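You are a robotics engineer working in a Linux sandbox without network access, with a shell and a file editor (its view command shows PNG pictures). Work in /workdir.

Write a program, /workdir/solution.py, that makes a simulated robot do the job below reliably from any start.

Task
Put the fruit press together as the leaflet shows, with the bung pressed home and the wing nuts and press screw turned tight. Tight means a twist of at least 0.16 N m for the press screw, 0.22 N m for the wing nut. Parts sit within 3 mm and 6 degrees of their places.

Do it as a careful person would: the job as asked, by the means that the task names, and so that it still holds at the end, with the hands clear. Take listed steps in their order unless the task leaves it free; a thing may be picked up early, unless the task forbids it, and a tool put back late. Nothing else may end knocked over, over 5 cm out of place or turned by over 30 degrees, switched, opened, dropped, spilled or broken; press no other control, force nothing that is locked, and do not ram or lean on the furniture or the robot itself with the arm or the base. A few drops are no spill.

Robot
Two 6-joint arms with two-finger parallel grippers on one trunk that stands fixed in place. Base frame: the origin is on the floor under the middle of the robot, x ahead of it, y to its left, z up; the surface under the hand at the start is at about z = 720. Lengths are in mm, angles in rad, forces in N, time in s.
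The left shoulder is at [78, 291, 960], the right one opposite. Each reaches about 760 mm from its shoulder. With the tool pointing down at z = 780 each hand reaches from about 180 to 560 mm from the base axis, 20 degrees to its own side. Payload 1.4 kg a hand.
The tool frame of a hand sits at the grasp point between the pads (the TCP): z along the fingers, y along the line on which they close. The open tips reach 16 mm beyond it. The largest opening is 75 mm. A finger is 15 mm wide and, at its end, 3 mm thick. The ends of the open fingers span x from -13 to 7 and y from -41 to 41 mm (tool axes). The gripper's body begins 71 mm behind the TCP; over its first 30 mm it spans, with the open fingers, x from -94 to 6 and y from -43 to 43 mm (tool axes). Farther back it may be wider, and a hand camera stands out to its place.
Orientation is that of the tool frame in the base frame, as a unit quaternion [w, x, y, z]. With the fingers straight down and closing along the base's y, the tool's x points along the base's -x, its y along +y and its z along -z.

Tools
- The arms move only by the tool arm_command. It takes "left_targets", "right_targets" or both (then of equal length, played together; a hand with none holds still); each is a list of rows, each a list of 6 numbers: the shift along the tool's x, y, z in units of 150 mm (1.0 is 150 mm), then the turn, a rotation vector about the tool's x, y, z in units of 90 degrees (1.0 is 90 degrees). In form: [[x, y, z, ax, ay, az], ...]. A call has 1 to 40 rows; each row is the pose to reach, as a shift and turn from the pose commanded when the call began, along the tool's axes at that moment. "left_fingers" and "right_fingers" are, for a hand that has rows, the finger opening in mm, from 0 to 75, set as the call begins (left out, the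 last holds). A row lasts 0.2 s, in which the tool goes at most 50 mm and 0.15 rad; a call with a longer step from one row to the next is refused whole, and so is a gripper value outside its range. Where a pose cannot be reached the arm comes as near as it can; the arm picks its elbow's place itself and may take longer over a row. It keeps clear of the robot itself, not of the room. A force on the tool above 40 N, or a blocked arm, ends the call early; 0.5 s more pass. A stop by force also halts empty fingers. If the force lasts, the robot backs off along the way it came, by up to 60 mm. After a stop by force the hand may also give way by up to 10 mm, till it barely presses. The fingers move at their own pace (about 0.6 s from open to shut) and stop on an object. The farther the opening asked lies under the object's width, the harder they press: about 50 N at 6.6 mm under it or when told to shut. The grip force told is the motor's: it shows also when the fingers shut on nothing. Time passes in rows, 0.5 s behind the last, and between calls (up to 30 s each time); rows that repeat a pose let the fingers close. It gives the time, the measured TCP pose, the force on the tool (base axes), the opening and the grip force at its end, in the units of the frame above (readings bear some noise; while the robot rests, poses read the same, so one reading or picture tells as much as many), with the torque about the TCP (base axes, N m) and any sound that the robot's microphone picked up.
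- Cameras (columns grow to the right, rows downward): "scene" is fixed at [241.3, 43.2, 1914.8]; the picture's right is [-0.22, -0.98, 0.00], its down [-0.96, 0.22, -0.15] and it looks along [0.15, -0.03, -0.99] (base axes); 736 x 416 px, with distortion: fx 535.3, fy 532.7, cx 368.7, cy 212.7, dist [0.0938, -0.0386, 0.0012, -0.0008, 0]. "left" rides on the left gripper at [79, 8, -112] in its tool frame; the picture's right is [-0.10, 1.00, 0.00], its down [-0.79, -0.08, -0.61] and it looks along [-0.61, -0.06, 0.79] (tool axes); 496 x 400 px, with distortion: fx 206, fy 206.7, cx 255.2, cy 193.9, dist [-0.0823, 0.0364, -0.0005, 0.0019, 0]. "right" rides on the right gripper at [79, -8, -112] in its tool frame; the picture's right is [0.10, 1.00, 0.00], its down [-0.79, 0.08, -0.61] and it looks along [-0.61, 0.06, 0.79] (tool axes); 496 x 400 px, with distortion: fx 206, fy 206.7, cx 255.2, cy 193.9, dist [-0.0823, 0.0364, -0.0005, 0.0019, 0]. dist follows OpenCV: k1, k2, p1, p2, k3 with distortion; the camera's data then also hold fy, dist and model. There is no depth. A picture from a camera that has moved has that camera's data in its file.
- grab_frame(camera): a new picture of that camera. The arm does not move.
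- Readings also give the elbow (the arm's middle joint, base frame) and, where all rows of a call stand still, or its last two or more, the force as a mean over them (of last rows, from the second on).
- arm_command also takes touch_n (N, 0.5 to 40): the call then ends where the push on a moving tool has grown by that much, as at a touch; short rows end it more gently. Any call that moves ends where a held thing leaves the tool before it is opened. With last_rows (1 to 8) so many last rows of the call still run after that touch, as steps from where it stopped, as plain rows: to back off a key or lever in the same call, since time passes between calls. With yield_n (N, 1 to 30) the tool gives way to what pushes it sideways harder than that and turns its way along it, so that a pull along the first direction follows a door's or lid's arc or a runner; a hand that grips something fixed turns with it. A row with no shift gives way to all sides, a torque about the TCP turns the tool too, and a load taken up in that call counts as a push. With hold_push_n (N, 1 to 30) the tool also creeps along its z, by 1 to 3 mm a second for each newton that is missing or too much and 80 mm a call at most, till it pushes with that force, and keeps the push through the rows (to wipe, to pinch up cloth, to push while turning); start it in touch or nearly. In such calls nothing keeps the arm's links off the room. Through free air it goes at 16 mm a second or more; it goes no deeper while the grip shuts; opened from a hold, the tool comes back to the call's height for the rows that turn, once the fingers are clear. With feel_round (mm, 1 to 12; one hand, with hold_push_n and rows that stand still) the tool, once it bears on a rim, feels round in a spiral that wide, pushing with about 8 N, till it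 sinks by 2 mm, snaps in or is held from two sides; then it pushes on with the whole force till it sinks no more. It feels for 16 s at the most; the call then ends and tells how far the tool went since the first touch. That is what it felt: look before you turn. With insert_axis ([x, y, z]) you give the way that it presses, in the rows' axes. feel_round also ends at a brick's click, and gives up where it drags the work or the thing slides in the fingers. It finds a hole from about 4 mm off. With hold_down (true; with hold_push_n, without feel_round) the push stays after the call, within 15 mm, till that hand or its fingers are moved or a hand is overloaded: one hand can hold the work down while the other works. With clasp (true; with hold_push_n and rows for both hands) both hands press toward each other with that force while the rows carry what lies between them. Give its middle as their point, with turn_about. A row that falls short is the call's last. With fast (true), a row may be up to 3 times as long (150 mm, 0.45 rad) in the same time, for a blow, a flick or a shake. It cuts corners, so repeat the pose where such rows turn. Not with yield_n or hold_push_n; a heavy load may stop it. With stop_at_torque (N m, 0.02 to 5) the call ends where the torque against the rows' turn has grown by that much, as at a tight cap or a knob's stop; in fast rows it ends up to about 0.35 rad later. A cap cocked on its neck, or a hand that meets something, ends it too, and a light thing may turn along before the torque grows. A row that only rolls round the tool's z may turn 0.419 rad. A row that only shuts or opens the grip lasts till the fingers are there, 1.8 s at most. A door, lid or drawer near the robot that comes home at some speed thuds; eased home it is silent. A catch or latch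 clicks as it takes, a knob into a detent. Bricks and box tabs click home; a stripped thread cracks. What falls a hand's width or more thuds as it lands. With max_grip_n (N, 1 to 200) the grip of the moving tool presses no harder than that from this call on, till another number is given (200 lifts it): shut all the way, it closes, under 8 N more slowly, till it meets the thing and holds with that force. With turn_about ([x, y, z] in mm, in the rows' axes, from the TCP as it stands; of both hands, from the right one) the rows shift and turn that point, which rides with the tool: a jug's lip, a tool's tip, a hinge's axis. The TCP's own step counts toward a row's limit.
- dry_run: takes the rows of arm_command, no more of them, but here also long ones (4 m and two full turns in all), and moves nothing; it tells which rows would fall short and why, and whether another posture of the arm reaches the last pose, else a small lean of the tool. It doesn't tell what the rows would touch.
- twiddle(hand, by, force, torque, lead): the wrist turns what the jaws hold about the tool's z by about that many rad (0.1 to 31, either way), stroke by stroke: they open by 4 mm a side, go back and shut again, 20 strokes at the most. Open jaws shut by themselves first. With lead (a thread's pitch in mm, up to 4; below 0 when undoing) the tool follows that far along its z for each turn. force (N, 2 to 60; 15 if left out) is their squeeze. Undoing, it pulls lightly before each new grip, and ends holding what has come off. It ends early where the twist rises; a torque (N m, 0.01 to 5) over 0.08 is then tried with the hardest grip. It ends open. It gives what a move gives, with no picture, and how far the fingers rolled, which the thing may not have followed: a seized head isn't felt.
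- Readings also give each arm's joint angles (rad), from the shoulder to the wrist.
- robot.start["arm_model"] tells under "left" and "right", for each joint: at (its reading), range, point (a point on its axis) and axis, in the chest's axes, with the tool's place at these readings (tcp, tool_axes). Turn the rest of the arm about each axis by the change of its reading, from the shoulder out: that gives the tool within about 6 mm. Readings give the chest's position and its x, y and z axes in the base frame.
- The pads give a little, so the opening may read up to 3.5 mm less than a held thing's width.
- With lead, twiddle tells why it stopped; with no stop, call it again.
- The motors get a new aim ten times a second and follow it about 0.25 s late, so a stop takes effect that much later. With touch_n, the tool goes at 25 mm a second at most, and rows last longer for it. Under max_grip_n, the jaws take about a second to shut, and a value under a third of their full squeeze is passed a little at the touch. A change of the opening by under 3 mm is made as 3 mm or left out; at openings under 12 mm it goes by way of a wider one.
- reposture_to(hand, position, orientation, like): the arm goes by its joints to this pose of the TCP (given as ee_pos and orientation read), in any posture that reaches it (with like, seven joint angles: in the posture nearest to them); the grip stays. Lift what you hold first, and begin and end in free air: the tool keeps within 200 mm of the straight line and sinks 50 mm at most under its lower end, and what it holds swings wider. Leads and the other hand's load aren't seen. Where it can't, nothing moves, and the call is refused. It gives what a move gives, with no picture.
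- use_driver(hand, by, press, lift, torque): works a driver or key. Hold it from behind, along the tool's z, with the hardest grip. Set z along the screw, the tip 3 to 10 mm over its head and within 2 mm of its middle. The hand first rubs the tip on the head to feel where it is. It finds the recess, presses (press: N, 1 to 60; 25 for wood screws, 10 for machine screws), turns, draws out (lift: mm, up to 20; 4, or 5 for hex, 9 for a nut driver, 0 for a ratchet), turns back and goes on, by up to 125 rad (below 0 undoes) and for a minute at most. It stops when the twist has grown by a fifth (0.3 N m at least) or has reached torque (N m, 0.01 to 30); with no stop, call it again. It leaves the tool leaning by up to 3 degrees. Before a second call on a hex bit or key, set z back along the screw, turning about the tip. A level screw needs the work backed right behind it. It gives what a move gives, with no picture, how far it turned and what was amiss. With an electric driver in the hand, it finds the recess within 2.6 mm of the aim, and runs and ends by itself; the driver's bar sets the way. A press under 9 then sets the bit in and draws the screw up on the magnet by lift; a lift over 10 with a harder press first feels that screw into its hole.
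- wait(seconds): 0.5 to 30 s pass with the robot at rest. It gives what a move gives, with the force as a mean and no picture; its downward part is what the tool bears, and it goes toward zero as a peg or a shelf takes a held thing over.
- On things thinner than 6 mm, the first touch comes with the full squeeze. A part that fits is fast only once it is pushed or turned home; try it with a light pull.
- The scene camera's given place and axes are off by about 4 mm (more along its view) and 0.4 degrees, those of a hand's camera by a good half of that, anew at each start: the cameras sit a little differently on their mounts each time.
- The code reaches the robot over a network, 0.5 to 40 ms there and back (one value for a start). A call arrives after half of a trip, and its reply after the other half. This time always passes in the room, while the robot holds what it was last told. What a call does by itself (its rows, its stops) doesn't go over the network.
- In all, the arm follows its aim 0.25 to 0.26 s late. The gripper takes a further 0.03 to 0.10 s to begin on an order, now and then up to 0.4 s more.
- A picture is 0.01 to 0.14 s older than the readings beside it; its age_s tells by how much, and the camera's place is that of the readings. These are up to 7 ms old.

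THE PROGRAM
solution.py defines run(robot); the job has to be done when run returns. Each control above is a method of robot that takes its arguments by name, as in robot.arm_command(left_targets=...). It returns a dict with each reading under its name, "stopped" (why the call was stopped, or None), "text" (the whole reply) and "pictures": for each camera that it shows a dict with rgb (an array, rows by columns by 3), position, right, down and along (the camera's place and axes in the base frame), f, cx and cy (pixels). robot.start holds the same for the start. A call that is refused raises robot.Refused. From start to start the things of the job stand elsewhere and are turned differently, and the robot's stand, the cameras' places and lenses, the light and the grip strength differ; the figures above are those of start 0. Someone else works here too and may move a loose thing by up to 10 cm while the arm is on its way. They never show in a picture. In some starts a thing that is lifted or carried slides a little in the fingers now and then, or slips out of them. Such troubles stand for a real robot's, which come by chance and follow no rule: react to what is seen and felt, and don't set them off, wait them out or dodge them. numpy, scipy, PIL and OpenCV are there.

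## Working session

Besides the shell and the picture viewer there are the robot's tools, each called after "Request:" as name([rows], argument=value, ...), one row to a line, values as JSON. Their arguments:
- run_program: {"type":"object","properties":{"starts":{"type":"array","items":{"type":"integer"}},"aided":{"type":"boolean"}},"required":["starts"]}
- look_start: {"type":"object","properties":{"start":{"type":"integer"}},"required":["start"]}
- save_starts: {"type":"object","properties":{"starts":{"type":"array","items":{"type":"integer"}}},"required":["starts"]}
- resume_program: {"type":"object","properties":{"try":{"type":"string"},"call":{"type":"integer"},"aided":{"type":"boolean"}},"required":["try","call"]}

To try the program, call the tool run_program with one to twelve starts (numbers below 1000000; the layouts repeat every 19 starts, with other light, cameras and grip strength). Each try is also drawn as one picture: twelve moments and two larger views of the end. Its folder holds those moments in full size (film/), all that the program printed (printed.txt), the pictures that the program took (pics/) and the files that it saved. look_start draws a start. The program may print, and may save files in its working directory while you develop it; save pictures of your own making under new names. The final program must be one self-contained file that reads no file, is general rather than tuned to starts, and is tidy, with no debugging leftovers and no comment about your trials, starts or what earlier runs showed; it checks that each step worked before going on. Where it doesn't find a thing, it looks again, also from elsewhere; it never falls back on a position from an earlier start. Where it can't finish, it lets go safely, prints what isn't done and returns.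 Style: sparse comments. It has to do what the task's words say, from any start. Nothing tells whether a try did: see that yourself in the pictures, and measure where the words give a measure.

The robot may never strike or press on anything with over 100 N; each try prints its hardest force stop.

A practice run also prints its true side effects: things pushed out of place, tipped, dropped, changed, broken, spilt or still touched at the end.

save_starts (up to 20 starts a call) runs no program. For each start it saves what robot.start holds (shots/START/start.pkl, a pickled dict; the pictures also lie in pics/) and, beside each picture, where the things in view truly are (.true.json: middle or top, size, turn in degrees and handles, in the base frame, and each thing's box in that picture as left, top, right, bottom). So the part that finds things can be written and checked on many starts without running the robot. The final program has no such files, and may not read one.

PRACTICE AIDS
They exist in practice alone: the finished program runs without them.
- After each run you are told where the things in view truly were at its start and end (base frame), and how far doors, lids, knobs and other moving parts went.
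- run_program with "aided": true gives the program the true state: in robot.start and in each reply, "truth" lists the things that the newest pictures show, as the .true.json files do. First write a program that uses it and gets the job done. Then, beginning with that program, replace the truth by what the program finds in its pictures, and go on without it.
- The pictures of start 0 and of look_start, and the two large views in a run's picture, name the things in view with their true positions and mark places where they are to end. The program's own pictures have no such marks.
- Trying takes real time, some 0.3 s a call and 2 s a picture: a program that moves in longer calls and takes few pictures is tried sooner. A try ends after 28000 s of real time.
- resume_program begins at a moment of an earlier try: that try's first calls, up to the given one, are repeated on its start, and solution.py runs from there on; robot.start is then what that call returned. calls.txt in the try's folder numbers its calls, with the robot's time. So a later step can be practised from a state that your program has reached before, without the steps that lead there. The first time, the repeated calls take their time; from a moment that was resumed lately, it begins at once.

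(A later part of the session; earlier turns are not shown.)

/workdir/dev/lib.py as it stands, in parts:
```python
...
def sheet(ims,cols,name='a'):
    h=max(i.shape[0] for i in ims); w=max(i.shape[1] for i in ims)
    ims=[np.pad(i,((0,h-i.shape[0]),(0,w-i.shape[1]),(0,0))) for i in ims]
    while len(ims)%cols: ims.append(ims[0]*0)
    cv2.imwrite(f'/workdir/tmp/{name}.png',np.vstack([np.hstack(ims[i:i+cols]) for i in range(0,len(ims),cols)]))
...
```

View /workdir/tmp/a.png

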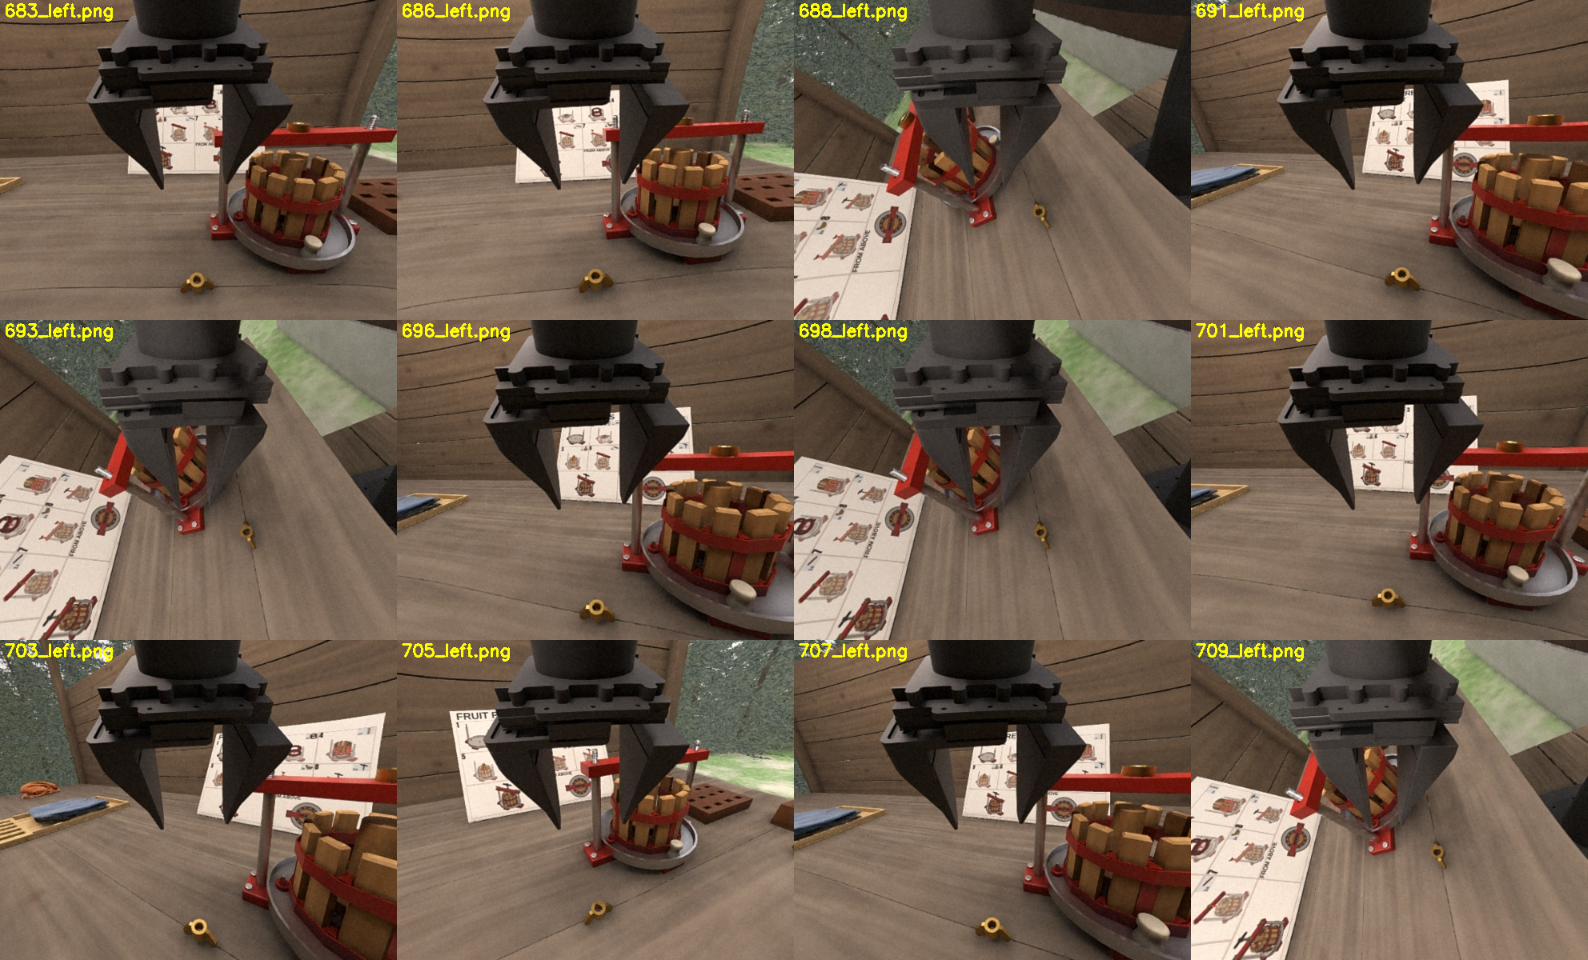

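```bash
cd /workdir/dev && cat > t131.py <<'E'
from lib import *
P={683:(246,352),688:(307,267),691:(263,345),693:(310,265),696:(250,360),701:(245,347),703:(248,361),705:(251,338),707:(247,360),709:(309,266)}
ims=[]
for n,(x,y) in P.items():
    im=cv2.imread(f'/workdir/runs/079_start92/pics/{n}_left.png')[::-1,::-1]
    c=cv2.resize(im[y-30:y+30,x-30:x+30],None,fx=5,fy=5,interpolation=cv2.INTER_CUBIC); cv2.putText(c,str(n),(5,20),0,.7,(0,255,255),2); ims.append(c)
sheet(ims,5)
E
python3 t131.py; cat ../src/e_vision.py
```

```text
# ---------------------------------------------------------------- pictures

# Brightness, red to green and green to blue, as logarithms against the table: middle and spread.
COLOURS = {
    "steel": ((0.55, -0.145, -0.15), (0.5, 0.06, 0.06)),
    "brown": ((-0.7, 0.22, 0.2), (0.4, 0.09, 0.14)),
    "wood": ((-0.1, 0.17, 0.34), (0.5, 0.08, 0.11)),
    "red": ((-0.4, 0.8, 0.0), (0.9, 0.35, 0.2)),
    "black": ((-0.7, -0.11, -0.12), (0.45, 0.07, 0.07)),
    "brass": ((0.2, 0.06, 0.55), (0.9, 0.09, 0.22)),
    "cream": ((0.85, -0.12, -0.02), (0.35, 0.06, 0.07)),
}
WORK_AREA = (240.0, 770.0, -560.0, 620.0)


def around(point, half):
    return point[0] - half, point[0] + half, point[1] - half, point[1] + half


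class View:
    def __init__(self, picture, mount, q, balls):
        self.mount, self.q, self.balls, self.correction = mount, q, balls, mount.correction
        self.pose = self.camera(mount.errors)
        self.focal = np.array([picture["f"], picture.get("fy", picture["f"])])
        self.centre = np.array([picture["cx"], picture["cy"]], float)
        self.dist = np.array(picture.get("dist", np.zeros(5)), float)
        self.rgb = cv2.GaussianBlur(picture["rgb"].astype(np.float32), (0, 0), 0.6)
        self.root = np.sqrt(self.rgb + 10)
        self.size = np.array(self.rgb.shape[1::-1])
        self.maps = {}

    def camera(self, errors):
        return self.correction @ self.mount.camera(self.q, errors)

    @property
    def eye(self):
        return self.pose[:3, 3]

    def project(self, points):
        local = (points - self.eye) @ self.pose[:3, :3]
        depth = np.maximum(local[..., 2], 1e-3)
        x, y = (np.clip(local[..., i] / depth, -2, 2) for i in (0, 1))
        k1, k2, p1, p2, k3 = self.dist
        r = x * x + y * y
        g = np.maximum(1 + r * (k1 + r * (k2 + r * k3)), 0.7) + 2 * (p1 * y + p2 * x)
        return np.stack([x * g + p2 * r, y * g + p1 * r], -1) * self.focal + self.centre

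    def inside(self, uv, border=3):
        return ((uv > border) & (uv < self.size - 1 - border)).all(-1)

    def open_to(self, points):
        """Which points are in the picture and not behind an arm."""
        clear = self.inside(self.project(points))
        balls = carry(self.pose, self.balls[:, :3]) - self.eye
        clear[clear] = ~pierced(points[clear] - self.eye, balls, self.balls[:, 3]).any(1)
        return clear

    def sample(self, image, uv, method=cv2.INTER_LINEAR):
        uv = uv.astype(np.float32)
        return np.concatenate([cv2.remap(image, uv[i:i + 30000], None, method) for i in range(0, len(uv), 30000)])

    def pixel_size(self, point):
        return np.linalg.norm(point - self.eye) / self.focal[0]

    def table_tone(self):
        table = at_height(grid(np.arange(290, 660, 15), np.arange(-400, 500, 15)), TABLE)
        return np.median(np.log(self.sample(self.rgb, self.project(table[self.open_to(table)])[None])[0] + 8), 0)

    def colour(self, name):
        """How much each pixel looks like the colour, 0 to 1."""
        if "tone" not in self.maps:
            logs = np.log(self.rgb + 8) - self.mount.tone
            self.maps["tone"] = logs @ np.float32([[1 / 3, 1, 0], [1 / 3, -1, 1], [1 / 3, 0, -1]])
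        if name not in self.maps:
            middle, width = np.float32(COLOURS[name])
            self.maps[name] = np.exp(-0.25 * (((self.maps["tone"] - middle) / width) ** 2).sum(2) ** 1.5)
        return self.maps[name]

    def grain(self, blur):
        """The direction of the edge at each pixel, as a vector at twice its angle."""
        if blur not in self.maps:
            gx, gy = (cv2.Sobel(self.root, -1, i, 1 - i) / 8 for i in (1, 0))
            tensor = np.dstack([(gx * gx - gy * gy).sum(2), 2 * (gx * gy).sum(2), (gx * gx + gy * gy).sum(2)])
            tensor /= tensor[..., 2:] + 0.12
            self.maps[blur] = cv2.GaussianBlur(tensor[..., :2], (0, 0), blur)
        return self.maps[blur]

    def normals(self, points, tangents):
        along = unit(self.project(points + 0.5 * tangents) - self.project(points))
        return along[..., ::-1] * [-1, 1]

    def support(self, points, normals, blur):
        """Summed agreement of the picture with each set of edge points."""
        grain = self.sample(self.grain(blur), self.project(points).reshape(-1, points.shape[-2], 2))
        nx, ny = np.moveaxis(normals, -1, 0)
        grain = grain.reshape(points.shape[:-1] + (2,))
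        return (grain[..., 0] * (nx * nx - ny * ny) + grain[..., 1] * 2 * nx * ny).sum(-1)

    def match(self, uv, normals, reach):
        """How far along its normal the nearest clear edge lies from each point, and how clear it is."""
        steps = np.arange(-reach - 1.5, reach + 1.51, 0.5)
        lines = uv[:, None] + normals[:, None] * steps[:, None]
        along = normals[:, None, ::-1] * [1, -1]
        profile = sum(self.sample(self.root, lines + k * along, cv2.INTER_CUBIC) for k in (-1, 0, 1)) / 3
        slope = np.linalg.norm(profile[:, 2:] - profile[:, :-2], axis=2)
        peak = (slope[:, 1:-1] >= slope[:, 2:]) & (slope[:, 1:-1] > slope[:, :-2])
        merit = peak * np.minimum(slope[:, 1:-1], 1.5) * np.exp(-(steps[2:-2] / reach) ** 2)
        i, j = np.arange(len(uv)), merit.argmax(1) + 1
        a, b, c = slope[i, j - 1], slope[i, j], slope[i, j + 1]
        fine = np.clip(0.25 * (a - c) / np.minimum(a - 2 * b + c, -1e-6), -0.5, 0.5)
        return steps[j + 1] + fine, peak.any(1) * np.clip((b - 0.15) / 0.5, 0, 1)


class Room:
    """What stands where, and the fitting of that to pictures."""

    def __init__(self, arms):
        self.arms, self.things, self.area = arms, [], WORK_AREA

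    def add(self, part, local=None, holder=None):
        self.things.append(Thing(part, local, holder))
        return self.things[-1]

    def known(self):
        return [thing for thing in self.things if thing.found]

    def hidden(self, eye, points, things):
        hidden = np.zeros(len(points), bool)
        if things:
            poses = np.array([thing.pose for thing in things])
            middles = carry(poses, [[thing.part.middle] for thing in things])[:, 0]
            near = pierced(points - eye, middles - eye, np.array([thing.part.size for thing in things]))
            for thing, M, rays in zip(things, inv(poses), near.T):
                rays = rays & ~hidden
                if rays.any():
                    hidden[rays] = thing.part.hides(carry(M, eye), carry(M, points[rays]))
        return hidden

    def covered(self, view, points, things=None):
        covered = ~view.open_to(points)
        covered[~covered] = self.hidden(view.eye, points[~covered], self.known() if things is None else things)
        return covered

    def outline(self, view, things):
        """The edge points of things that the view shows, their directions and whose they are."""
        points, tangents, owners = [np.zeros((0, 3))], [np.zeros((0, 3))], [np.zeros(0, int)]
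        for k, thing in enumerate(things):
            M = thing.pose
            p, t = thing.part.edges(carry(inv(M), view.eye))
            points.append(carry(M, p))
            tangents.append(t @ M[:3, :3].T)
            owners.append(np.full(len(p), k))
        points, tangents, owners = np.vstack(points), np.vstack(tangents), np.concatenate(owners)
        shown = ~self.covered(view, points) & (np.abs((unit(points - view.eye) * tangents).sum(1)) < 0.985)
        return points[shown], tangents[shown], owners[shown]

    def family(self, thing):
        return [other for other in self.known() if other.rides(thing)]

    def agreement(self, views, *things):
        """How well the views bear the things out, 0 to 1, and how many edge points they show of them."""
        hits, count = 0.0, 0
        for view in views:
            points, tangents, _ = self.outline(view, things)
            if len(points):
                normals = view.normals(points, tangents)
                gap, weight = view.match(view.project(points), normals, 1.5)
                grain = view.sample(view.grain(0.5), view.project(points)[None])[0]
                lined_up = (grain * np.c_[normals[:, 0] ** 2 - normals[:, 1] ** 2, 2 * normals.prod(1)]).sum(1)
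                clear = (weight > 0.05) & (lined_up > 0.5 * np.linalg.norm(grain, axis=1))
                hits += clear @ np.exp(-(gap / 0.9) ** 4)
                count += len(points)
        return hits / (count + 3), count

    def hues(self, views, thing, spots, screens):
        """For each spot of the thing that the screens leave in sight, how much it has the thing's colour."""
        values, spots = [], carry(thing.pose, spots)
        for view in views if len(spots) else []:
            shown = spots[~self.covered(view, spots, screens)]
            if len(shown):
                values += list(view.sample(view.colour(thing.part.colour), view.project(shown)[None])[0])
        return np.array(values)

    def tint(self, views, thing):
        values = self.hues(views, thing, thing.part.spots, [other for other in self.known() if other is not thing])
        return values.sum() / (len(values) + 1)

    def shade(self, views, point):
        """How bright a small spot is against the surface round it, as a logarithm."""
        probes, ratios = point + at_height(np.r_[ngon(2, 4), ngon(10, 8)], 0), [0.0]
        for view in views:
            if view.open_to(probes).all():
                light = np.log(view.sample(view.rgb, view.project(probes)[None])[0].mean(1) + 8)
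                ratios.append(light[:4].mean() - np.median(light[4:]))
        return np.mean(ratios)

    def adjust(self, views, movers, marks=(), reaches=(3, 2, 1.5), learn=False):
        """Fits the movers (thing: spread) to the views. With marks, things that stay, it fits the cameras too."""
        things = [t for t in self.known() if t in marks or any(t.rides(mover) for mover in movers)]
        cameras = learn or bool(marks)
        mounts = list(dict.fromkeys(view.mount for view in views)) if cameras else []
        bases = {**movers, **{m: np.linalg.cholesky(m.doubt) for m in mounts},
                 **{view: view.mount.jitter for view in views if cameras}}
        ends = np.cumsum([basis.shape[1] for basis in bases.values()])
        slot = {key: slice(end - basis.shape[1], end) for (key, basis), end in zip(bases.items(), ends)}
        x, first = np.zeros(ends[-1]), {thing: thing.pose for thing in movers}
        links = {view: np.zeros((6, len(x))) for view in views}
        given = {view: view.camera(view.mount.errors) for view in views}
        for view in views if cameras else []:
            probes = [view.camera(view.mount.errors + 0.01 * d) for d in bases[view.mount].T]
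            links[view][:, slot[view.mount]] = 100 * displacement(given[view], np.array(probes)).T
            links[view][:, slot[view]] = bases[view]
        if cameras:
            stack = np.vstack([links[view] / np.repeat([1, 0.003], 3)[:, None] for view in views])
            moved = np.concatenate([displacement(given[view], view.pose) / np.repeat([1, 0.003], 3) for view in views])
            x = np.linalg.solve(stack.T @ stack + 1e-3 * np.eye(len(x)), stack.T @ moved)

        def apply():
            for thing, basis in movers.items():
                thing.put(displaced(first[thing], basis @ x[slot[thing]]), thing.holder)
            for view in views if cameras else []:
                errors = view.mount.errors + bases[view.mount] @ x[slot[view.mount]]
                view.pose = displaced(view.camera(errors), bases[view] @ x[slot[view]])

        information = np.eye(len(x))
        for reach in reaches:
            found = {}
            for view in views:
                points, tangents, owners = self.outline(view, things)
                if len(points):
                    uv, normals = view.project(points), view.normals(points, tangents)
                    gap, weight = view.match(uv, normals, reach)
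                    local = inv(np.array([t.pose for t in things]))[owners] @ np.c_[points, np.ones(len(uv))][..., None]
                    found[view] = local, owners, uv + normals * gap[:, None], normals, weight
            for _ in range(2):
                information, pull = np.eye(len(x)), -x
                poses = np.array([thing.pose for thing in things])
                for view, (local, owners, target, normals, weight) in found.items():
                    points = (poses[owners] @ local)[:, :3, 0]
                    uv = view.project(points)
                    gap = ((target - uv) * normals).sum(1)
                    rate = np.stack([((view.project(points + d) - uv) * normals).sum(1) for d in 0.1 * np.eye(3)], 1) * 10
                    J = -np.c_[rate, np.cross(points - view.eye, rate)] @ links[view]
                    for thing, basis in movers.items():
                        own = np.array([t.rides(thing) for t in things])[owners]
                        J[own, slot[thing]] = np.c_[rate, np.cross(points - thing.pose[:3, 3], rate)][own] @ basis
                    w = weight / (1 + (gap / (0.3 * reach)) ** 2) ** 2 / 0.6 ** 2
                    information = information + J.T @ (J * w[:, None])
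                    pull = pull + J.T @ (w * gap)
                x = x + np.linalg.solve(information, pull)
                apply()
        doubt = np.linalg.inv(information)
        for mount in mounts if learn else []:
            mount.errors = mount.errors + bases[mount] @ x[slot[mount]]
            mount.doubt = bases[mount] @ doubt[slot[mount], slot[mount]] @ bases[mount].T

    def swivel(self, view, things, limit):
        """Turns the view's camera, by up to limit degrees, to where it best shows the things."""
        for half, step, blur in ((limit, 0.9, 2.5), (1.0, 0.33, 1.0)):
            points, tangents, _ = self.outline(view, things)
            if len(points) < 30:
                return
            thin = len(points) // 160 + 1
            points, tangents = points[::thin], tangents[::thin]
            spins = turn(np.radians(grid(span(half, step), span(half, step), span(half, 2 * step))) @ view.pose[:3, :3].T)
            scores = view.support((points - view.eye) @ spins + view.eye, view.normals(points, tangents), blur)
            view.pose = pose(spins[scores.argmax()] @ view.pose[:3, :3], view.eye)

    def choose(self, views, thing, poses, blur, head_start=0.0):
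        """Puts the thing at the one of these poses that the views bear out best. The first may have a head start."""
        moves, scores = poses @ inv(thing.pose), np.r_[head_start, np.zeros(len(poses) - 1)]
        for view in views:
            points, tangents, _ = self.outline(view, self.family(thing))
            if len(points) > 5:
                thin = len(points) // 100 + 1
                for i in range(0, len(poses), 1500):
                    M = moves[i:i + 1500]
                    moved = carry(M, points[::thin])
                    normals = view.normals(moved, tangents[::thin] @ np.swapaxes(M[:, :3, :3], 1, 2))
< truncated lines 282-294 >
...ing in things:
            for solid in thing.part.solids:
                corners = carry(thing.pose, solid)
                if ((corners - view.eye) @ view.pose[:3, 2]).min() > 20:
                    cv2.fillConvexPoly(mask, cv2.convexHull(np.int32(view.project(corners).round())), 1)
        return mask

    def vacant(self, view):
        """The pixels that show none of the known things."""
        return np.float32(1 - cv2.dilate(self.silhouette(view, self.known()), np.ones((3, 3))))

    def spill(self, view, thing):
        """How much the thing's colour goes on beyond its outline."""
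        gaps = cv2.distanceTransform(1 - self.silhouette(view, [thing]), cv2.DIST_L2, 3)
        pixel = view.pixel_size(thing.middle)
        band = (gaps > 1.5 + 2 / pixel) & (gaps < 3 + 9 / pixel) & (self.vacant(view) > 0)
        return view.colour(thing.part.colour)[band].sum() / (band.sum() + 10)

    def hints(self, views, thing, area, level):
        """Places in the area where the colours suggest the thing, best first, each with a way to lie."""
        (x0, y0), (x1, y1) = np.maximum(area, self.area)[::2], np.minimum(area, self.area)[1::2]
        step = 1.5 if thing.part.small else 3.0
        xs, ys = np.arange(x0, max(x1, x0 + 20), step), np.arange(y0, max(y1, y0 + 20), step)
        places, hints = grid(xs, ys), []
        masks = [self.vacant(view) if level == TABLE else np.ones_like(view.rgb[..., 0]) for view in views]
        for rest, period, faces in thing.part.rests:
            total, weights = 0.0, 5e-2
            for face, (view, mask) in itertools.product(np.atleast_1d(faces), zip(views, masks)):
                points = at_height(places, level + face)
                coarse = points.reshape(len(xs), len(ys), 3)[2::4, 2::4]
                shown = np.float32(view.open_to(coarse.reshape(-1, 3))).reshape(coarse.shape[:2])
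                if shown.any():
                    uv = view.project(points).reshape(len(xs), len(ys), 2)
                    weight = cv2.resize(shown, uv.shape[1::-1]) * view.sample(mask, uv) / view.pixel_size(points.mean(0))
                    total, weights = total + weight * view.sample(view.colour(thing.part.colour), uv), weights + weight
            if np.ndim(total) == 0:
                break
            plan, best = np.float32(total / weights), np.zeros((len(xs), len(ys)), np.float32)
            half = int(thing.part.size / step) + 8
            for yaw in np.arange(0, period or 1, 15):
                mask = np.zeros((2 * half + 1,) * 2, np.uint8)
                for solid in thing.part.solids:
                    corners = carry(pose(rz(yaw)) @ rest, solid)[:, 1::-1] / step + half
                    cv2.fillConvexPoly(mask, cv2.convexHull(np.int32(corners.round())), 1)
                ring = cv2.dilate(mask, np.ones((11, 11))) - cv2.dilate(mask, np.ones((3, 3)))
                best = np.maximum(best, cv2.filter2D(plan, -1, np.float32(mask / mask.sum() - 0.8 * ring / ring.sum())))
            peaks = np.flatnonzero((best == cv2.dilate(best, np.ones((13, 13)))) & (best > 0.06))
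            hints += [(best.flat[i], places[i], rest, period) for i in peaks]
        return [hint[1:] for hint in sorted(hints, key=lambda hint: -hint[0])]

    def try_at(self, views, thing, place, rest, period, level, half):
        """Tries all turns and small shifts of the thing about a place, and leaves it at the best."""
        pixel = min(view.pixel_size(np.r_[place, level]) for view in views)
        step = max(1.5 * pixel, half / 5)
        shifts = at_height(grid(span(half, step), span(half, step)), 0)
        turns = span(15, min(15, np.degrees(1.5 * step / thing.part.size))) if period else np.zeros(1)
        best = (-np.inf,)
        for yaw in np.arange(0, period or 1, 30):
            thing.put(pose(rz(yaw), (*place, level)) @ rest)
            centre, scores, count = np.r_[place, level], 0.0, 15
            for view in views:
                points, tangents, _ = self.outline(view, self.family(thing))
                if len(points):
                    thin = len(points) // 120 + 1
                    spun = (points[::thin] - centre) @ np.swapaxes(rz(turns), 1, 2) + centre
                    normals = view.normals(spun, tangents[::thin] @ np.swapaxes(rz(turns), 1, 2))
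                    scores = scores + view.support(spun[:, None] + shifts[:, None], normals[:, None], 1.0)
                    count += spun.shape[1]
            if count > 15 and scores.max() / count > best[0]:
                i, j = np.unravel_index(scores.argmax(), scores.shape)
                best = scores.max() / count, pose(rz(yaw + turns[i]), centre + shifts[j]) @ rest
        if len(best) > 1:
            thing.put(best[1])

    def merit(self, views, thing):
        fit, count = self.agreement(views, thing)
        colour = self.tint(views, thing) - (2 * self.spill(views[0], thing) if thing.part.slim else 0)
        return fit * np.clip(0.5 + colour / 0.4, 0, 1) * min(1.0, count / 50 if len(views) > 1 else count / 25)

    def evidence(self, view, thing, unseen=1.0):
        """How well edges and colour bear the thing out, if the view shows enough of it."""
        fit, count = self.agreement([view], thing)
        return fit + min(self.tint([view], thing), 0.2) if count > 15 else unseen

    def absent(self, view, thing):
        """Whether the view plainly shows the thing's place without it."""
        others, place = [other for other in self.known() if not other.rides(thing)], thing.local
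        if self.covered(view, carry(thing.pose, thing.part.spots), others).mean() > 0.3 or self.tint([view], thing) > 0.08:
            return False
        fit = self.agreement([view], thing)[0]
        self.adjust([view], {thing: spread(3, 3, 1, az=3)}, reaches=(6, 4, 2))
        fit, thing.local = max(fit, self.agreement([view], thing)[0] - 0.1), place
        return fit < 0.2

    def refine(self, views, thing, reaches=(3, 2, 1.5)):
        """Fits a thing that rests on something level, also in the turns that look alike, and tells how well it fits."""
        freedom = np.c_[spread(4, 4, 0.4, az=8), spread_about(thing.pose, thing.pose, az=5 * thing.part.small)]
        self.adjust(views, {thing: freedom}, reaches=reaches)
        first, floor, results = thing.pose, thing.corners[:, 2].min(), []
        shifts = pose(p=at_height(grid(span(5, 1), span(5, 1)), 0))
        for other in [None] + [np.eye(4)] * thing.part.small + thing.part.alike:
            if other is not None:
                thing.put(first @ other, thing.holder)
                if thing.corners[:, 2].min() < floor - 1:
                    continue
                if thing.part.small:
                    self.choose(views, thing, shifts @ thing.pose, 1.0)
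                self.adjust(views, {thing: freedom}, reaches=reaches)
            fit, count = self.agreement(views, thing)
            signs = self.hues(views, thing, thing.part.telltale, self.known()) - 0.3
            stays = other is None or np.trace(other) > 3.99
            results.append(((fit - 0.3) * count + 8 * signs.sum() + 30 * self.tint(views, thing) + 5 * stays, thing.local))
        dbg("  alike", np.array([result[0] for result in results])) if thing.part.alike else None
        thing.local = max(results, key=lambda result: result[0])[1]
        merit, M = self.merit(views, thing), thing.pose
        if thing.part.pitch and slant(M) > 45:
            # A nut that has rolled onto one wing is gripped as if it lay level.
            thing.put(M @ pose(rz(-np.degrees(np.arctan(M[2, 0] / M[2, 1])))), thing.holder)
        return merit

    def tip(self, view, thing):
        """Fits a thing that stands in a pocket, and may lean there."""
        leans = turn(np.radians(grid(span(6, 0.6), span(6, 0.6), [0])))
        self.choose([view], thing, thing.pose @ pose(leans), 1.0)
        self.adjust([view], {thing: spread(0.7, 0.7, 0.5, 1.5, 1.5, 2)}, reaches=(2, 1.5))

    def grope(self, views, thing):
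        """Fits a thing that may lie askew, on top of something. It stays as it is unless that fits clearly better."""
        rng, first = np.random.default_rng(0), shift(z=4) @ thing.pose
        results = [(1.2 * self.merit(views, thing), thing.local)]
        for _ in range(4):
            thing.put(first, thing.holder)
            for size, blur in ((1, 3.0), (0.5, 2.0), (0.25, 1.0)):
                moves = rng.normal(0, size, (1500, 6)) @ spread(6, 6, 7, 7, 7, 5)
                self.choose(views, thing, displaced(thing.pose, moves), blur)
            self.adjust(views, {thing: spread(2, 2, 2, 2, 2, 2)}, reaches=(4, 3, 2, 1.5))
            if thing.corners[:, 2].min() > TABLE - 3:
                results.append((self.merit(views, thing), thing.local))
        thing.local = max(results, key=lambda result: result[0])[1]

    def search(self, views, thing, area=WORK_AREA, level=TABLE, least=0.42, shun=(), askew=False):
        """Looks for the thing, unless it is borne out best where it is. If it isn't found, it keeps no place."""
        best, known = (least, None), thing.pose if thing.found else None
        thing.local = thing.holder = None
        taken = self.known()
        hints = [hint for hint in self.hints(views, thing, area, level)
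                 if (askew or self.room_at(np.r_[hint[0], level + 5], taken) > 0)
                 and all(np.linalg.norm(hint[0] - place[:2]) > 15 for place in shun)]
        for hint in [None] * (known is not None) + hints[:3 + 2 * len(thing.part.rests)]:
            if best[0] > 0.62 and (len(thing.part.rests) == 1 or np.linalg.norm(hint[0] - best[1][:2, 3]) > 25):
                continue
            thing.local = None
            near = self.best_views(views, np.r_[hint[0] if hint else known[:2, 3], level + 15], thing.part.size)
            if not near:
                continue
            if hint:
                place, half = hint[0], 6 + thing.part.size / 8
                for wider in (1,) if thing.part.small else (2.2, 1):
                    self.try_at(near, thing, place, *hint[1:], level, wider * half)
                    place = (thing.pose @ inv(hint[1]))[:2, 3]
            else:
                thing.put(known)
            if askew:
                self.grope(near, thing)
            merit = self.refine(near, thing) + 0.03 * (hint is None)
            dbg("  try", thing, merit)
            afloat = thing.part.slim and level > TABLE and self.room_at(np.r_[thing.middle[:2], level - 3], taken) >= 0
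            sunk = self.room_at(carry(thing.pose, thing.part.spots), taken) <= (-3 if askew else -1.5)
            if merit > best[0] and not afloat and not sunk:
                best = merit, thing.pose
        thing.local = best[1]
        return thing.found

    def rods(self, views, thing):
        """Poses of a long thing, but for its roll, where the views agree on its colour and nothing else explains that."""
        low, step, shape = np.r_[thing.last_seen[:2] - 200, TABLE], 4, (100, 100, 40)
        cells, votes, voters = low + step * grid(*map(range, shape)), 0.0, 2.0
        alike = [other for other in self.known() if other.part.colour == thing.part.colour]
        for view in views:
            free = np.float32(1 - cv2.dilate(self.silhouette(view, alike), np.ones((5, 5))))
            uv = view.project(cells).reshape(-1, 1000, 2)
            votes = votes + view.sample(free * view.colour(thing.part.colour), uv)
            voters = voters + view.sample(free, uv)
        votes = (votes / voters).reshape(shape)
        middles = cells[np.argsort(-votes, None)[:1500]]
        middles = middles[self.clearance(np.c_[middles, 0 * middles[:, 0]][:, None], self.known()) > 1]
        yaws, slants = grid(np.arange(0, 360, 10), np.arange(0, 91, 7.5)).T
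        turns = rz(yaws) @ ry(slants)
        lines = middles[:, None, None] + turns[:, None, :, 2] * (thing.part.halves[2] * span(0.9, 0.225))[:, None]
        scores = map_coordinates(votes, ((lines - low) / step).T, order=1).mean(0).T
        for _ in range(4 if len(middles) else 0):
            i, j = np.unravel_index(scores.argmax(), scores.shape)
            dbg("  rod", middles[i], yaws[j], slants[j], scores[i, j])
            yield pose(turns[j], middles[i])
            scores[np.linalg.norm(middles - middles[i], axis=1) < 12] = 0

    def trace(self, views, thing, marks):
        """Looks in all the views together for a stave that leans on something or lies on top of it."""
        best, taken = (0.42, None), self.known()
        for rod, roll in itertools.product(self.rods(views, thing), (0, 90, 45, 135)):
            thing.local = None
            near = self.best_views(views, rod[:3, 3], thing.part.size, 4)
            if near and best[0] < 0.62:
                self.adjust(near, {}, marks)
                thing.put(rod @ pose(rz(roll), -thing.part.middle))
                self.grope(near, thing)
                self.adjust(near, {thing: spread(2, 2, 2, 3, 3, 3)}, marks)
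                dbg("  traced", thing, thing.middle, self.merit(near, thing))
                merit = self.merit(near, thing)
                if merit > best[0] and self.room_at(carry(thing.pose, thing.part.spots), taken) > -3:
                    best = merit, thing.pose
        thing.local = best[1]

    def reconsider(self, view, thing, least):
        """Looks for a loose thing anew, in all its ways to lie, where it is taken to be."""
        level, place = thing.corners[:, 2].min(), thing.local
        area, askew = around(thing.middle, 30 + thing.part.size / 2), not thing.part.slim and slant(thing.pose) > 1
        if not self.search([view], thing, area, level if level > TABLE + 8 else TABLE, least, askew=askew):
            thing.local = place
            return False
        return True

    def room_at(self, points, things):
        points = np.atleast_2d(points)
        return self.clearance(np.c_[points, np.zeros(len(points))], things, floor=False)

    def clearance(self, balls, things, cap=40.0, floor=True):
        """The least distance of each set of balls from the things and the table."""
        flat = balls.reshape(-1, 4)
        gaps = np.minimum(flat[:, 2] - flat[:, 3] - TABLE, cap) if floor else np.full(len(flat), cap, float)
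        for thing in things:
            reach = thing.part.size + cap + flat[:, 3]
            near = np.flatnonzero(((flat[:, :3] - thing.middle) ** 2).sum(1) < reach ** 2)
            for frame, (hx, hy, hz, corner, wall) in thing.part.bulk if len(near) else []:
                x, y, z = (np.abs(carry(inv(thing.pose @ frame), flat[near, :3])) - [hx - corner, hy - corner, hz]).T
                side = np.hypot(np.maximum(x, 0), np.maximum(y, 0)) + np.minimum(np.maximum(x, y), 0) - corner
                side = np.maximum(side, -side - wall)
                gap = np.hypot(np.maximum(side, 0), np.maximum(z, 0)) + np.minimum(np.maximum(side, z), 0)
                gaps[near] = np.minimum(gaps[near], gap - flat[near, 3])
        return gaps.reshape(balls.shape[:-1]).min(-1)
```

View /workdir/tmp/a.png

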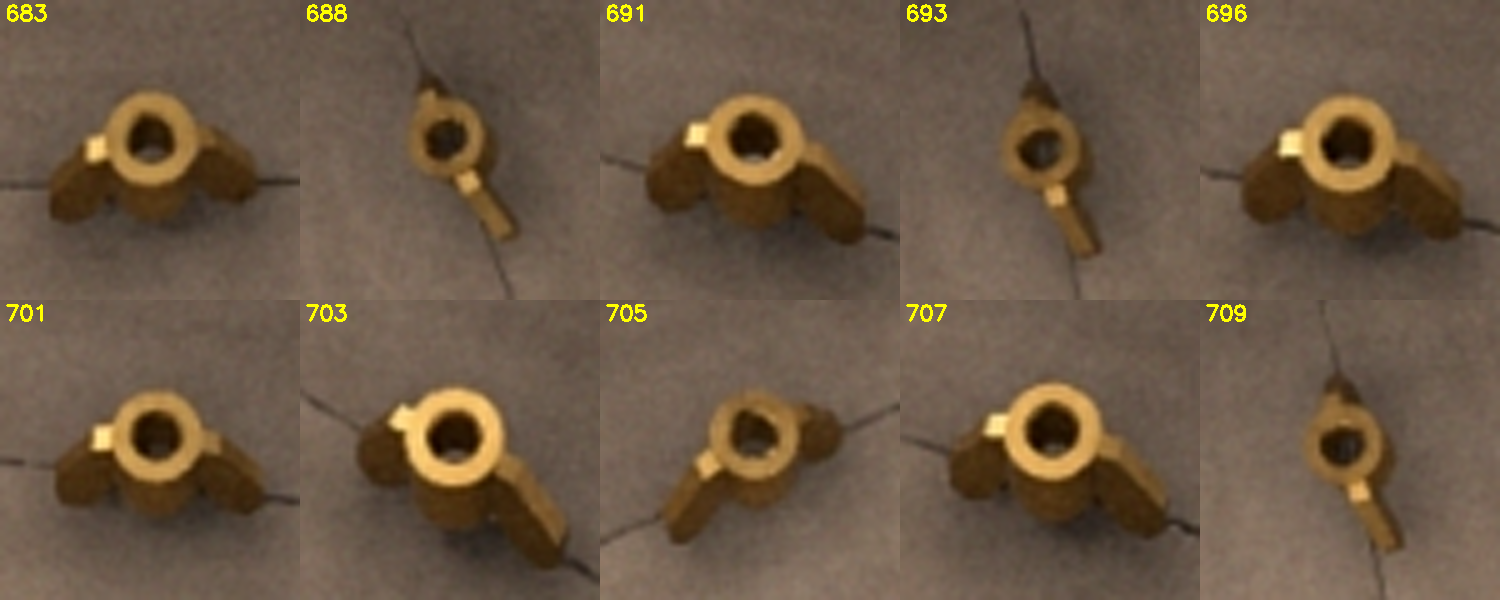

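```bash
cd /workdir && grep -n "def make_nut" -A32 src/c_shape.py; grep -n "def finish" -B2 -A40 src/c_shape.py; grep -n "class Thing" -A70 src/c_shape.py; ls exp; cat exp/e16.py; cat dev/t110.py | head -40
```

```text
277:def make_nut():
278-    nut = Part("wing nut", "brass", 180, 12)
279-    nut.rod(8.4, 0, 11, 3, (14, 14))
280-    nut.circle(0, 4.5, 8)
281-    nut.circle(11, 4.5, 8)
282-    wing = np.array([[9, 0.5], [20, 11], [20, 18], [17, 21], [12, 19.3], [7, 10.5]])
283-    for yaw in (0, 180):
284-        nut.frame = pose(rz(yaw) @ rx(90))
285-        nut.prism(wing, -1.8, 1.8, [5, 3, 2, 3, 4, 0], 0)
286-        nut.box(9, 16, -1.8, 1.8, 15.5, 13)
287-        nut.hold((0, 5.5, 5), [90], 11)
288-    nut.frame = np.eye(4)
289-    nut.hold((0, 0, 14.5), [0], 40)
290-    nut.alike, nut.rocks = list(pose(rz([-30, -15, 15, 30]))), True
291-    nut.twists, nut.pitch = [(pose(rz(90), 15 * UP), 40), (shift(z=9), 16.8)], 1.25
292-    nut.rest(rx(125), 360, 9)
293-    nut.rest(rx(90), 360, 10)
294-    return nut.finish()
295-
296-
297-def make_screw():
298-    screw = Part("press screw", "black", 180, 96, 1.0)
299-    screw.rod(4.7, 0, 24, 8, (8, 0))
300-    screw.rod(6, 24, 80, 6, (0, 0))
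301-    screw.rod(10.8, 80, 102, 4, (16, 16))
302-    screw.hold((0, 0, 92), [90], 21.6)
303-    screw.hold((0, 0, 62), [0], 12, 3.0)
304-    screw.twists, screw.pitch = [(shift(z=92), 21.6)], 3.0
305-    for yaw in (0, 180):
306-        screw.frame = pose(rz(yaw) @ ry(90), (0, 0, 92.4))
307-        screw.rod(6.4, 10, 42, 8, (0, 10))
308-    screw.frame, screw.rests = np.eye(4), []
309-    screw.rest(rx(86), 360, 12)
73-        self.rests.append((pose(R, -np.r_[(low + high)[:2] / 2, low[2]]), period, face))
74-
75:    def finish(self):
76-        self.points, self.tangents = np.vstack(self.points), np.vstack(self.tangents)
77-        self.planes = [np.unique(ConvexHull(v).equations.round(4), axis=0) for v in self.solids]
78-        self.centres = np.array([(v.min(0) + v.max(0)) / 2 for v in self.solids])
79-        self.radii = np.array([np.linalg.norm(v - c, axis=1).max() for v, c in zip(self.solids, self.centres)])
80-        corners = np.vstack(self.solids)
81-        self.corners = corners[ConvexHull(corners).vertices]
82-        self.middle, self.halves = (corners.min(0) + corners.max(0)) / 2, np.ptp(corners, axis=0) / 2
83-        self.size = np.linalg.norm(corners - self.middle, axis=1).max()
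84-        self.small, self.slim = bool(self.size < 30), np.sort(self.halves)[1] < 12
85-        self.broad = not self.slim and not self.pitch
86-        rng, areas = np.random.default_rng(0), np.array([ConvexHull(v).area for v in self.solids])
87-        picks = rng.choice(len(areas), 60, p=areas / areas.sum())
88-        self.spots = np.array([rng.dirichlet(np.full(len(self.solids[k]), 0.15)) @ self.solids[k] for k in picks])
89-        return self
90-
91-    def edges(self, eye):
92-        """Edge points and directions, with the outlines of round parts as seen from eye."""
93-        points, tangents = [self.points], [self.tangents]
94-        for a, b, r0, r1, n in self.cones:
95-            z = unit(b - a)
96-            height = (eye - a) @ z
97-            out = eye - a - height * z
98-            c = np.clip((r0 + (r1 - r0) * height / np.linalg.norm(b - a)) / np.linalg.norm(out), -1, 1)
99-            for side in (-1, 1):
100-                radial = c * unit(out) + side * np.sqrt(1 - c * c) * np.cross(z, unit(out))
101-                p, q = a + r0 * radial, b + r1 * radial
102-                points.append(p + np.outer(spaced(n), q - p))
103-                tangents.append(np.tile(unit(q - p), (n, 1)))
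104-        return np.vstack(points), np.vstack(tangents)
105-
106-    def hides(self, eye, points):
107-        sight = points - eye
108-        near = pierced(sight, self.centres - eye, self.radii)
109-        hidden = np.zeros(len(points), bool)
110-        for k in np.flatnonzero(near.any(0)):
111-            rays, planes = np.flatnonzero(near[:, k] & ~hidden), self.planes[k]
112-            rate = sight[rays] @ planes[:, :3].T
113-            t = -(planes[:, :3] @ eye + planes[:, 3] + 0.3) / np.where(np.abs(rate) < 1e-9, 1e-9, rate)
114-            enter = np.where(rate <= -1e-9, t, 0).max(1, initial=0)
115-            hidden[rays] = enter < np.where(rate > -1e-9, t, 1).min(1, initial=1)
313:class Thing:
314-    """A part in the room. It may ride on another thing or in a hand."""
315-
316-    def __init__(self, part, local=None, holder=None):
317-        self.part, self.local, self.holder = part, local, holder
318-        self.last_seen = self.last_place = None
319-        self.sought = False
320-
321-    @property
322-    def found(self):
323-        return self.local is not None and (not isinstance(self.holder, Thing) or self.holder.found)
324-
325-    @property
326-    def pose(self):
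327-        return self.local if self.holder is None else self.holder.pose @ self.local
328-
329-    @property
330-    def resting(self):
331-        """Its pose, or the one from which it was taken."""
332-        return Thing(self.part, *self.last_place).pose if isinstance(self.holder, Arm) else self.pose
333-
334-    @property
335-    def middle(self):
336-        return carry(self.pose, self.part.middle)
337-
338-    @property
339-    def corners(self):
340-        return carry(self.pose, self.part.corners)
341-
342-    def put(self, where, holder=None):
343-        self.holder = holder
344-        self.local = where if holder is None else inv(holder.pose) @ where
345-
346-    def hand_to(self, holder, local):
347-        if not isinstance(self.holder, Arm):
348-            self.last_place = self.local, self.holder
349-        self.local, self.holder = local, holder
350-
351-    def lose(self):
352-        self.last_seen, self.sought = self.middle, False
353-        self.hand_to(None, None)
354-
355-    def rides(self, other):
356-        return self is other or isinstance(self.holder, Thing) and self.holder.rides(other)
bung.py
data1.py
e1.py
e10.py
e11.py
e12.py
e13.py
e14.py
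e15.py
e16.py
e17.py
e2.py
e3.py
e4.py
e5.py
e6.py
e7.py
e8.py
e9.py
fric.py
fric2.py
simple.py
stiff.py
survey.py

def run(robot):
    h = resume(robot, '072_start80', '074_start80/s11.pkl')
    for a in h.arms:
        a.cargo = None; a.correction = np.eye(4); a.reset()
    for s, k in zip(h.staves[5:8], (2, 3, 7)): s.local = POCKETS[k]
    h.staves[7].lose()
    Job.fit_ram = lambda self: (_ for _ in ()).throw(KeyboardInterrupt())
    try: carry_on(h, 11)
    except KeyboardInterrupt: print('staves done'); h.clear_off()
from lib import *
h=job(74,80,'s11'); a=h.right; room=h.room; DEV['log']=io.StringIO()
for s,k in zip(h.staves[5:8],(2,3,7)): s.local=POCKETS[k]
s=h.staves[7]; ims=[]
v=pic(h,72,80,479,34); h.snap=lambda arm=None: v; h.look(a,h.rack); print('tool in stave at hover',np.round((inv(s.pose)@a.pose)[:3,3],1))
g=pose(p=(0,0,88))@pose(pointing(0,20))@shift(0,0,-11.5)
s.local,s.holder=inv(g),a; a.cargo=s; a.held_as=s.local
for n,kn in ((487,0),(490,0),(494,0),(503,1),(505,1)):
    v=pic(h,72,80,n,20); h.snap=lambda arm=None: v; h.look(a,h.rack)
    keep=s.local; res=[]
    down=unit(-a.pose[2,:3]*[1,0,1])
    for sw in range(-10,45,3):
        dx,dz=grid(span(6,1),span(10,1)).T
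        pv=pose(p=TIP)@pose(ry(sw))@pose(p=-TIP)
        s.local=pv@a.held_as
        room.choose([v],s,a.pose@pose(p=np.c_[dx,0*dx,dz])@s.local,1.0)
        room.adjust([v],{s:spread_about(a.pose,s.pose,x=1.2,y=1,z=1.2,ax=1,ay=1,az=1)})
        res.append((*room.agreement([v],s),s.local))
    print(n,' '.join('%d:%.2f'%(np.degrees(offset(r[2]@inv(a.held_as))[4]),r[0]) for r in res))
    f,c,s.local=max(res,key=lambda r:r[0]); print('   best',f,c,'top moved',np.round(carry(s.local,[0,0,88])-carry(a.held_as,[0,0,88]),1))
    ims.append(overlay(room,v,4,at=carry(s.pose,[0,0,45]),half=75,text=n))
    s.local=keep; DEV['log']=None; h.inspect(a,v,bool(kn)); DEV['log']=io.StringIO()
sheet(ims,3)
```

```bash
cd /workdir && cat dev/debug.py; cat exp/e1.py; sed -n 60,74p src/c_shape.py; ls runs/*_start16/*.pkl runs/*_start35/*.pkl runs/*_start54/*.pkl runs/*_start73/*.pkl 2>/dev/null | tr '\n' ' ' | cut -c1-1500
```

```text
import pickle, time, os, sys
np.set_printoptions(precision=2, suppress=True, linewidth=200)
DEV = dict(n=0, calls=0, t=0.0, live=True)
def fmt(a):
    if isinstance(a, (float, np.floating)): return "%.2f" % a
    if isinstance(a, np.ndarray) and a.shape == (4, 4): return "[%.1f %.1f %.1f yaw %.1f slant %.1f]" % (*a[:3, 3], heading(a[:3, 0]), slant(a))
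    if isinstance(a, np.ndarray): return str(a).replace("\n", "")
    if isinstance(a, Thing): return a.part.name + (fmt(a.pose) if a.found else "[?]")
    if isinstance(a, Arm): return a.side
    if isinstance(a, Hands): return " ".join(fmt(t) for t in a.room.things if t.part.name != "stave") + "".join("\n  %s %s" % (m.side, fmt(m.errors * np.repeat([1, 57.3, 1, 57.3], [3, 8, 3, 3]))) for m in a.arms)
    return str(a)
def dbg_quiet(on): DEV['quiet'] = on
def dbg(*a):
    if DEV.get('quiet'): return
    print("%d/%d %.0f" % (DEV["calls"], DEV["n"], DEV["t"]), *map(fmt, a), flush=True, file=DEV.get("log") or sys.stdout)
def overlay(room, v, sc=2, at=None, half=40, text="", things=None, balls=False):
    im = cv2.resize(v.rgb[:, :, ::-1].clip(0, 255).astype(np.uint8), None, fx=sc, fy=sc, interpolation=cv2.INTER_CUBIC)
    P = room.outline(v, room.known() if things is None else things)[0]
    for p in (v.project(P) + .5) * sc - .5: cv2.circle(im, tuple(np.round(p * 8).astype(int)), 6 if sc < 3 else 8, (0, 255, 0), -1, cv2.LINE_AA, 3)
    if balls:
        for b in v.balls:
            if b[2] > 20: cv2.circle(im, tuple(((v.project(carry(v.pose, b[:3])) + .5) * sc).astype(int)), int(b[3] / b[2] * v.focal[0] * sc), (255, 200, 0), 1)
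    if at is not None: im = cv2.getRectSubPix(im, (2 * half * sc, 2 * half * sc), tuple((v.project(np.array(at, float)) + .5) * sc))
    if v.mount.side != "scene": im = im[::-1, ::-1]
    im = np.ascontiguousarray(im); cv2.putText(im, str(text), (3, 18), 0, .6, (0, 255, 255), 1); return im
def dbg_view(room, v, text=""):
    cv2.imwrite(DEV.get("dir", ".") + "/o%03d.jpg" % getattr(v, "n", DEV["n"]), overlay(room, v, 3, text="%d %s" % (getattr(v, "n", DEV["n"]), text)), [1, 88])
class Tap:
    """Records every call and reply, for replay."""
    def __init__(s, robot):
        s.robot, s.start, s.Refused = robot, robot.start, robot.Refused
        DEV["log"] = open("log.txt", "w")
        s.f = open("tape.pkl", "wb"); pickle.dump(robot.start, s.f)
    def __getattr__(s, name):
        def call(**k):
            r = getattr(s.robot, name)(**k)
            DEV["calls"] += 1; DEV["n"] += name == "grab_frame"; DEV["t"] = r.get("time", DEV["t"])
            if "truth" in r: DEV["truth"] = r["truth"]
            keep = dict(r) if name == "grab_frame" else {a: b for a, b in r.items() if a != "pictures"}
            pickle.dump((name, k, keep), s.f); s.f.flush()
            if r.get("stopped") or any("reach" in a for a in r): dbg("STOPPED", r.get("stopped"), [b for a, b in r.items() if "reach" in a])
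            snd = [(a, b) for a, b in r.items() if "sound" in a or "heard" in a]
            if snd: dbg("SOUND", snd)
            return r
        return call
def tilt_of(M): return "(hd %.0f tilt %.0f)" % (heading(np.cross(M[:3, 1], UP)), np.degrees(np.arctan2(M[2, 0], -M[2, 2]) * -1))
def save_state(h, name):
    th = h.room.things; ref = lambda x: None if x is None else x.side if isinstance(x, Arm) else th.index(x)
    pickle.dump(dict(things=[(t.local, ref(t.holder)) for t in th], scene=(h.scene.errors, h.scene.doubt), tone=h.scene.tone, dev={k: DEV[k] for k in ("n", "calls", "t")},
        arms=[{k: (ref(v) if k == "cargo" else v) for k, v in vars(a).items() if k not in ("robot", "chain", "other")} for a in h.arms],
        extra={k: v for k, v in vars(h).items() if k in ("spots",)}), open(name, "wb"))
def load_state(h, name):
    S = pickle.load(open(name, "rb")); th = h.room.things
    ref = lambda x: None if x is None else getattr(h, x) if isinstance(x, str) else th[x]
    for t, (l, o) in zip(th, S["things"]): t.local, t.holder = l, ref(o)
    h.room.area = WORK_AREA[:2] + around(h.base.middle, 510)[2:]
    h.scene.errors, h.scene.doubt = S["scene"]; h.scene.tone = S.get("tone", np.float32([4.8,4.6,4.4])); DEV.update(S["dev"]); vars(h).update(S["extra"])
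    for a, d in zip(h.arms, S["arms"]): vars(a).update(d); a.cargo = ref(a.cargo); a.tone = np.float32([4.8,4.6,4.4]) if a.tone is None else a.tone
def dbg_weigh(a, path, travelled, free):
    if a.cargo and free and travelled[1:4].all():
        u = a.strain(path, carry(a.cargo.local, a.cargo.part.middle), UP)[-1]; s = (path[-1] - a.q + a.sag) * travelled
        dbg("  weigh", a.cargo.part.name, a.cargo.part.weight + u @ s / (u @ u), "short", np.degrees(path[-1] - a.q), "sag", np.degrees(a.sag))
def resume(robot, origin, state=None):
    """origin: folder of the try that began at the start; state: pickle path."""
    t = Tap(robot)
    if "arm_model" not in t.start or "pictures" not in t.start or len(t.start["pictures"]) < 3:
        t.start = pickle.load(open('/workdir/shots/%s/start.pkl' % origin.split('start')[1], 'rb'))
        t.f.seek(0); t.f.truncate(); pickle.dump(t.start, t.f)
    h = Job(t); load_state(h, '/workdir/runs/' + state); return h
def dbg_save(h, name):
    if name == 'survey': DEV['k'] = 0; return save_state(h, 'survey.pkl')
    dbg('SAVE', DEV['k'], name); save_state(h, 's%d.pkl' % DEV['k']); DEV['k'] += 1
def carry_on(h, k0, skip=()):
    """Runs the steps after s<k0>.pkl."""
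    DEV['k'] = k0 + 1
    try:
        for k, (name, *step) in enumerate(h.steps()):
            if k > k0:
                if name not in skip: h.attempt(*step)
                dbg_save(h, name)
        print('done')
    except Failed as e: print(e)
    h.clear_off()

run0 = run
def run(robot): run0(Tap(robot))

    def slab(self, w, h, z0, z1, around, upright, x=0.0, y=0.0):
        self.prism(rect(w, h, x, y), z0, z1, around, upright)
        self.box(w, h, z0, z1, x, y)

    def hold(self, centre, yaws, width, cost=0.0):
        """The pads may close on centre, along each of these headings."""
        self.holds += [(self.frame @ pose(rz(yaw - 90), centre), width, cost) for yaw in yaws]

    def rest(self, R, period, face):
        """A way to lie on the table; face is the height at which it shows most."""
        corners = np.vstack(self.solids) @ R.T
        low, high = corners.min(0), corners.max(0)
        self.rests.append((pose(R, -np.r_[(low + high)[:2] / 2, low[2]]), period, face))

runs/024_start16/beam.pkl runs/024_start16/cage.pkl runs/024_start16/ram.pkl runs/024_start16/strainer.pkl runs/024_start16/survey.pkl runs/024_start16/tape.pkl runs/052_start16/s0.pkl runs/052_start16/s1.pkl runs/052_start16/s10.pkl runs/052_start16/s11.pkl runs/052_start16/s12.pkl runs/052_start16/s13.pkl runs/052_start16/s14.pkl runs/052_start16/s15.pkl runs/052_start16/s16.pkl runs/052_start16/s17.pkl runs/052_start16/s18.pkl runs/052_start16/s19.pkl runs/052_start16/s2.pkl runs/052_start16/s20.pkl runs/052_start16/s21.pkl runs/052_start16/s3.pkl runs/052_start16/s4.pkl runs/052_start16/s5.pkl runs/052_start16/s6.pkl runs/052_start16/s7.pkl runs/052_start16/s8.pkl runs/052_start16/s9.pkl runs/052_start16/survey.pkl runs/058_start35/s0.pkl runs/058_start35/s1.pkl runs/058_start35/s10.pkl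 runs/058_start35/s11.pkl runs/058_start35/s12.pkl runs/058_start35/s13.pkl runs/058_start35/s14.pkl runs/058_start35/s15.pkl runs/058_start35/s16.pkl runs/058_start35/s17.pkl runs/058_start35/s18.pkl runs/058_start35/s19.pkl runs/058_start35/s2.pkl runs/058_start35/s20.pkl runs/058_start35/s21.pkl runs/058_start35/s3.pkl runs/058_start35/s4.pkl runs/058_start35/s5.pkl runs/058_start35/s6.pkl runs/058_start35/s7.pkl runs/058_start35/s8.pkl runs/058_start35/s9.pkl runs/058_start35/survey.pkl runs/058_start35/tape.pkl runs/067_start54/s0.pkl runs/067_start54/s1.pkl runs/067_start54/s10.pkl runs/067_start54/s11.pkl runs/067_start54/s12.pkl runs/067_start54/s13.pkl runs/067_start54/s14.pkl runs
```

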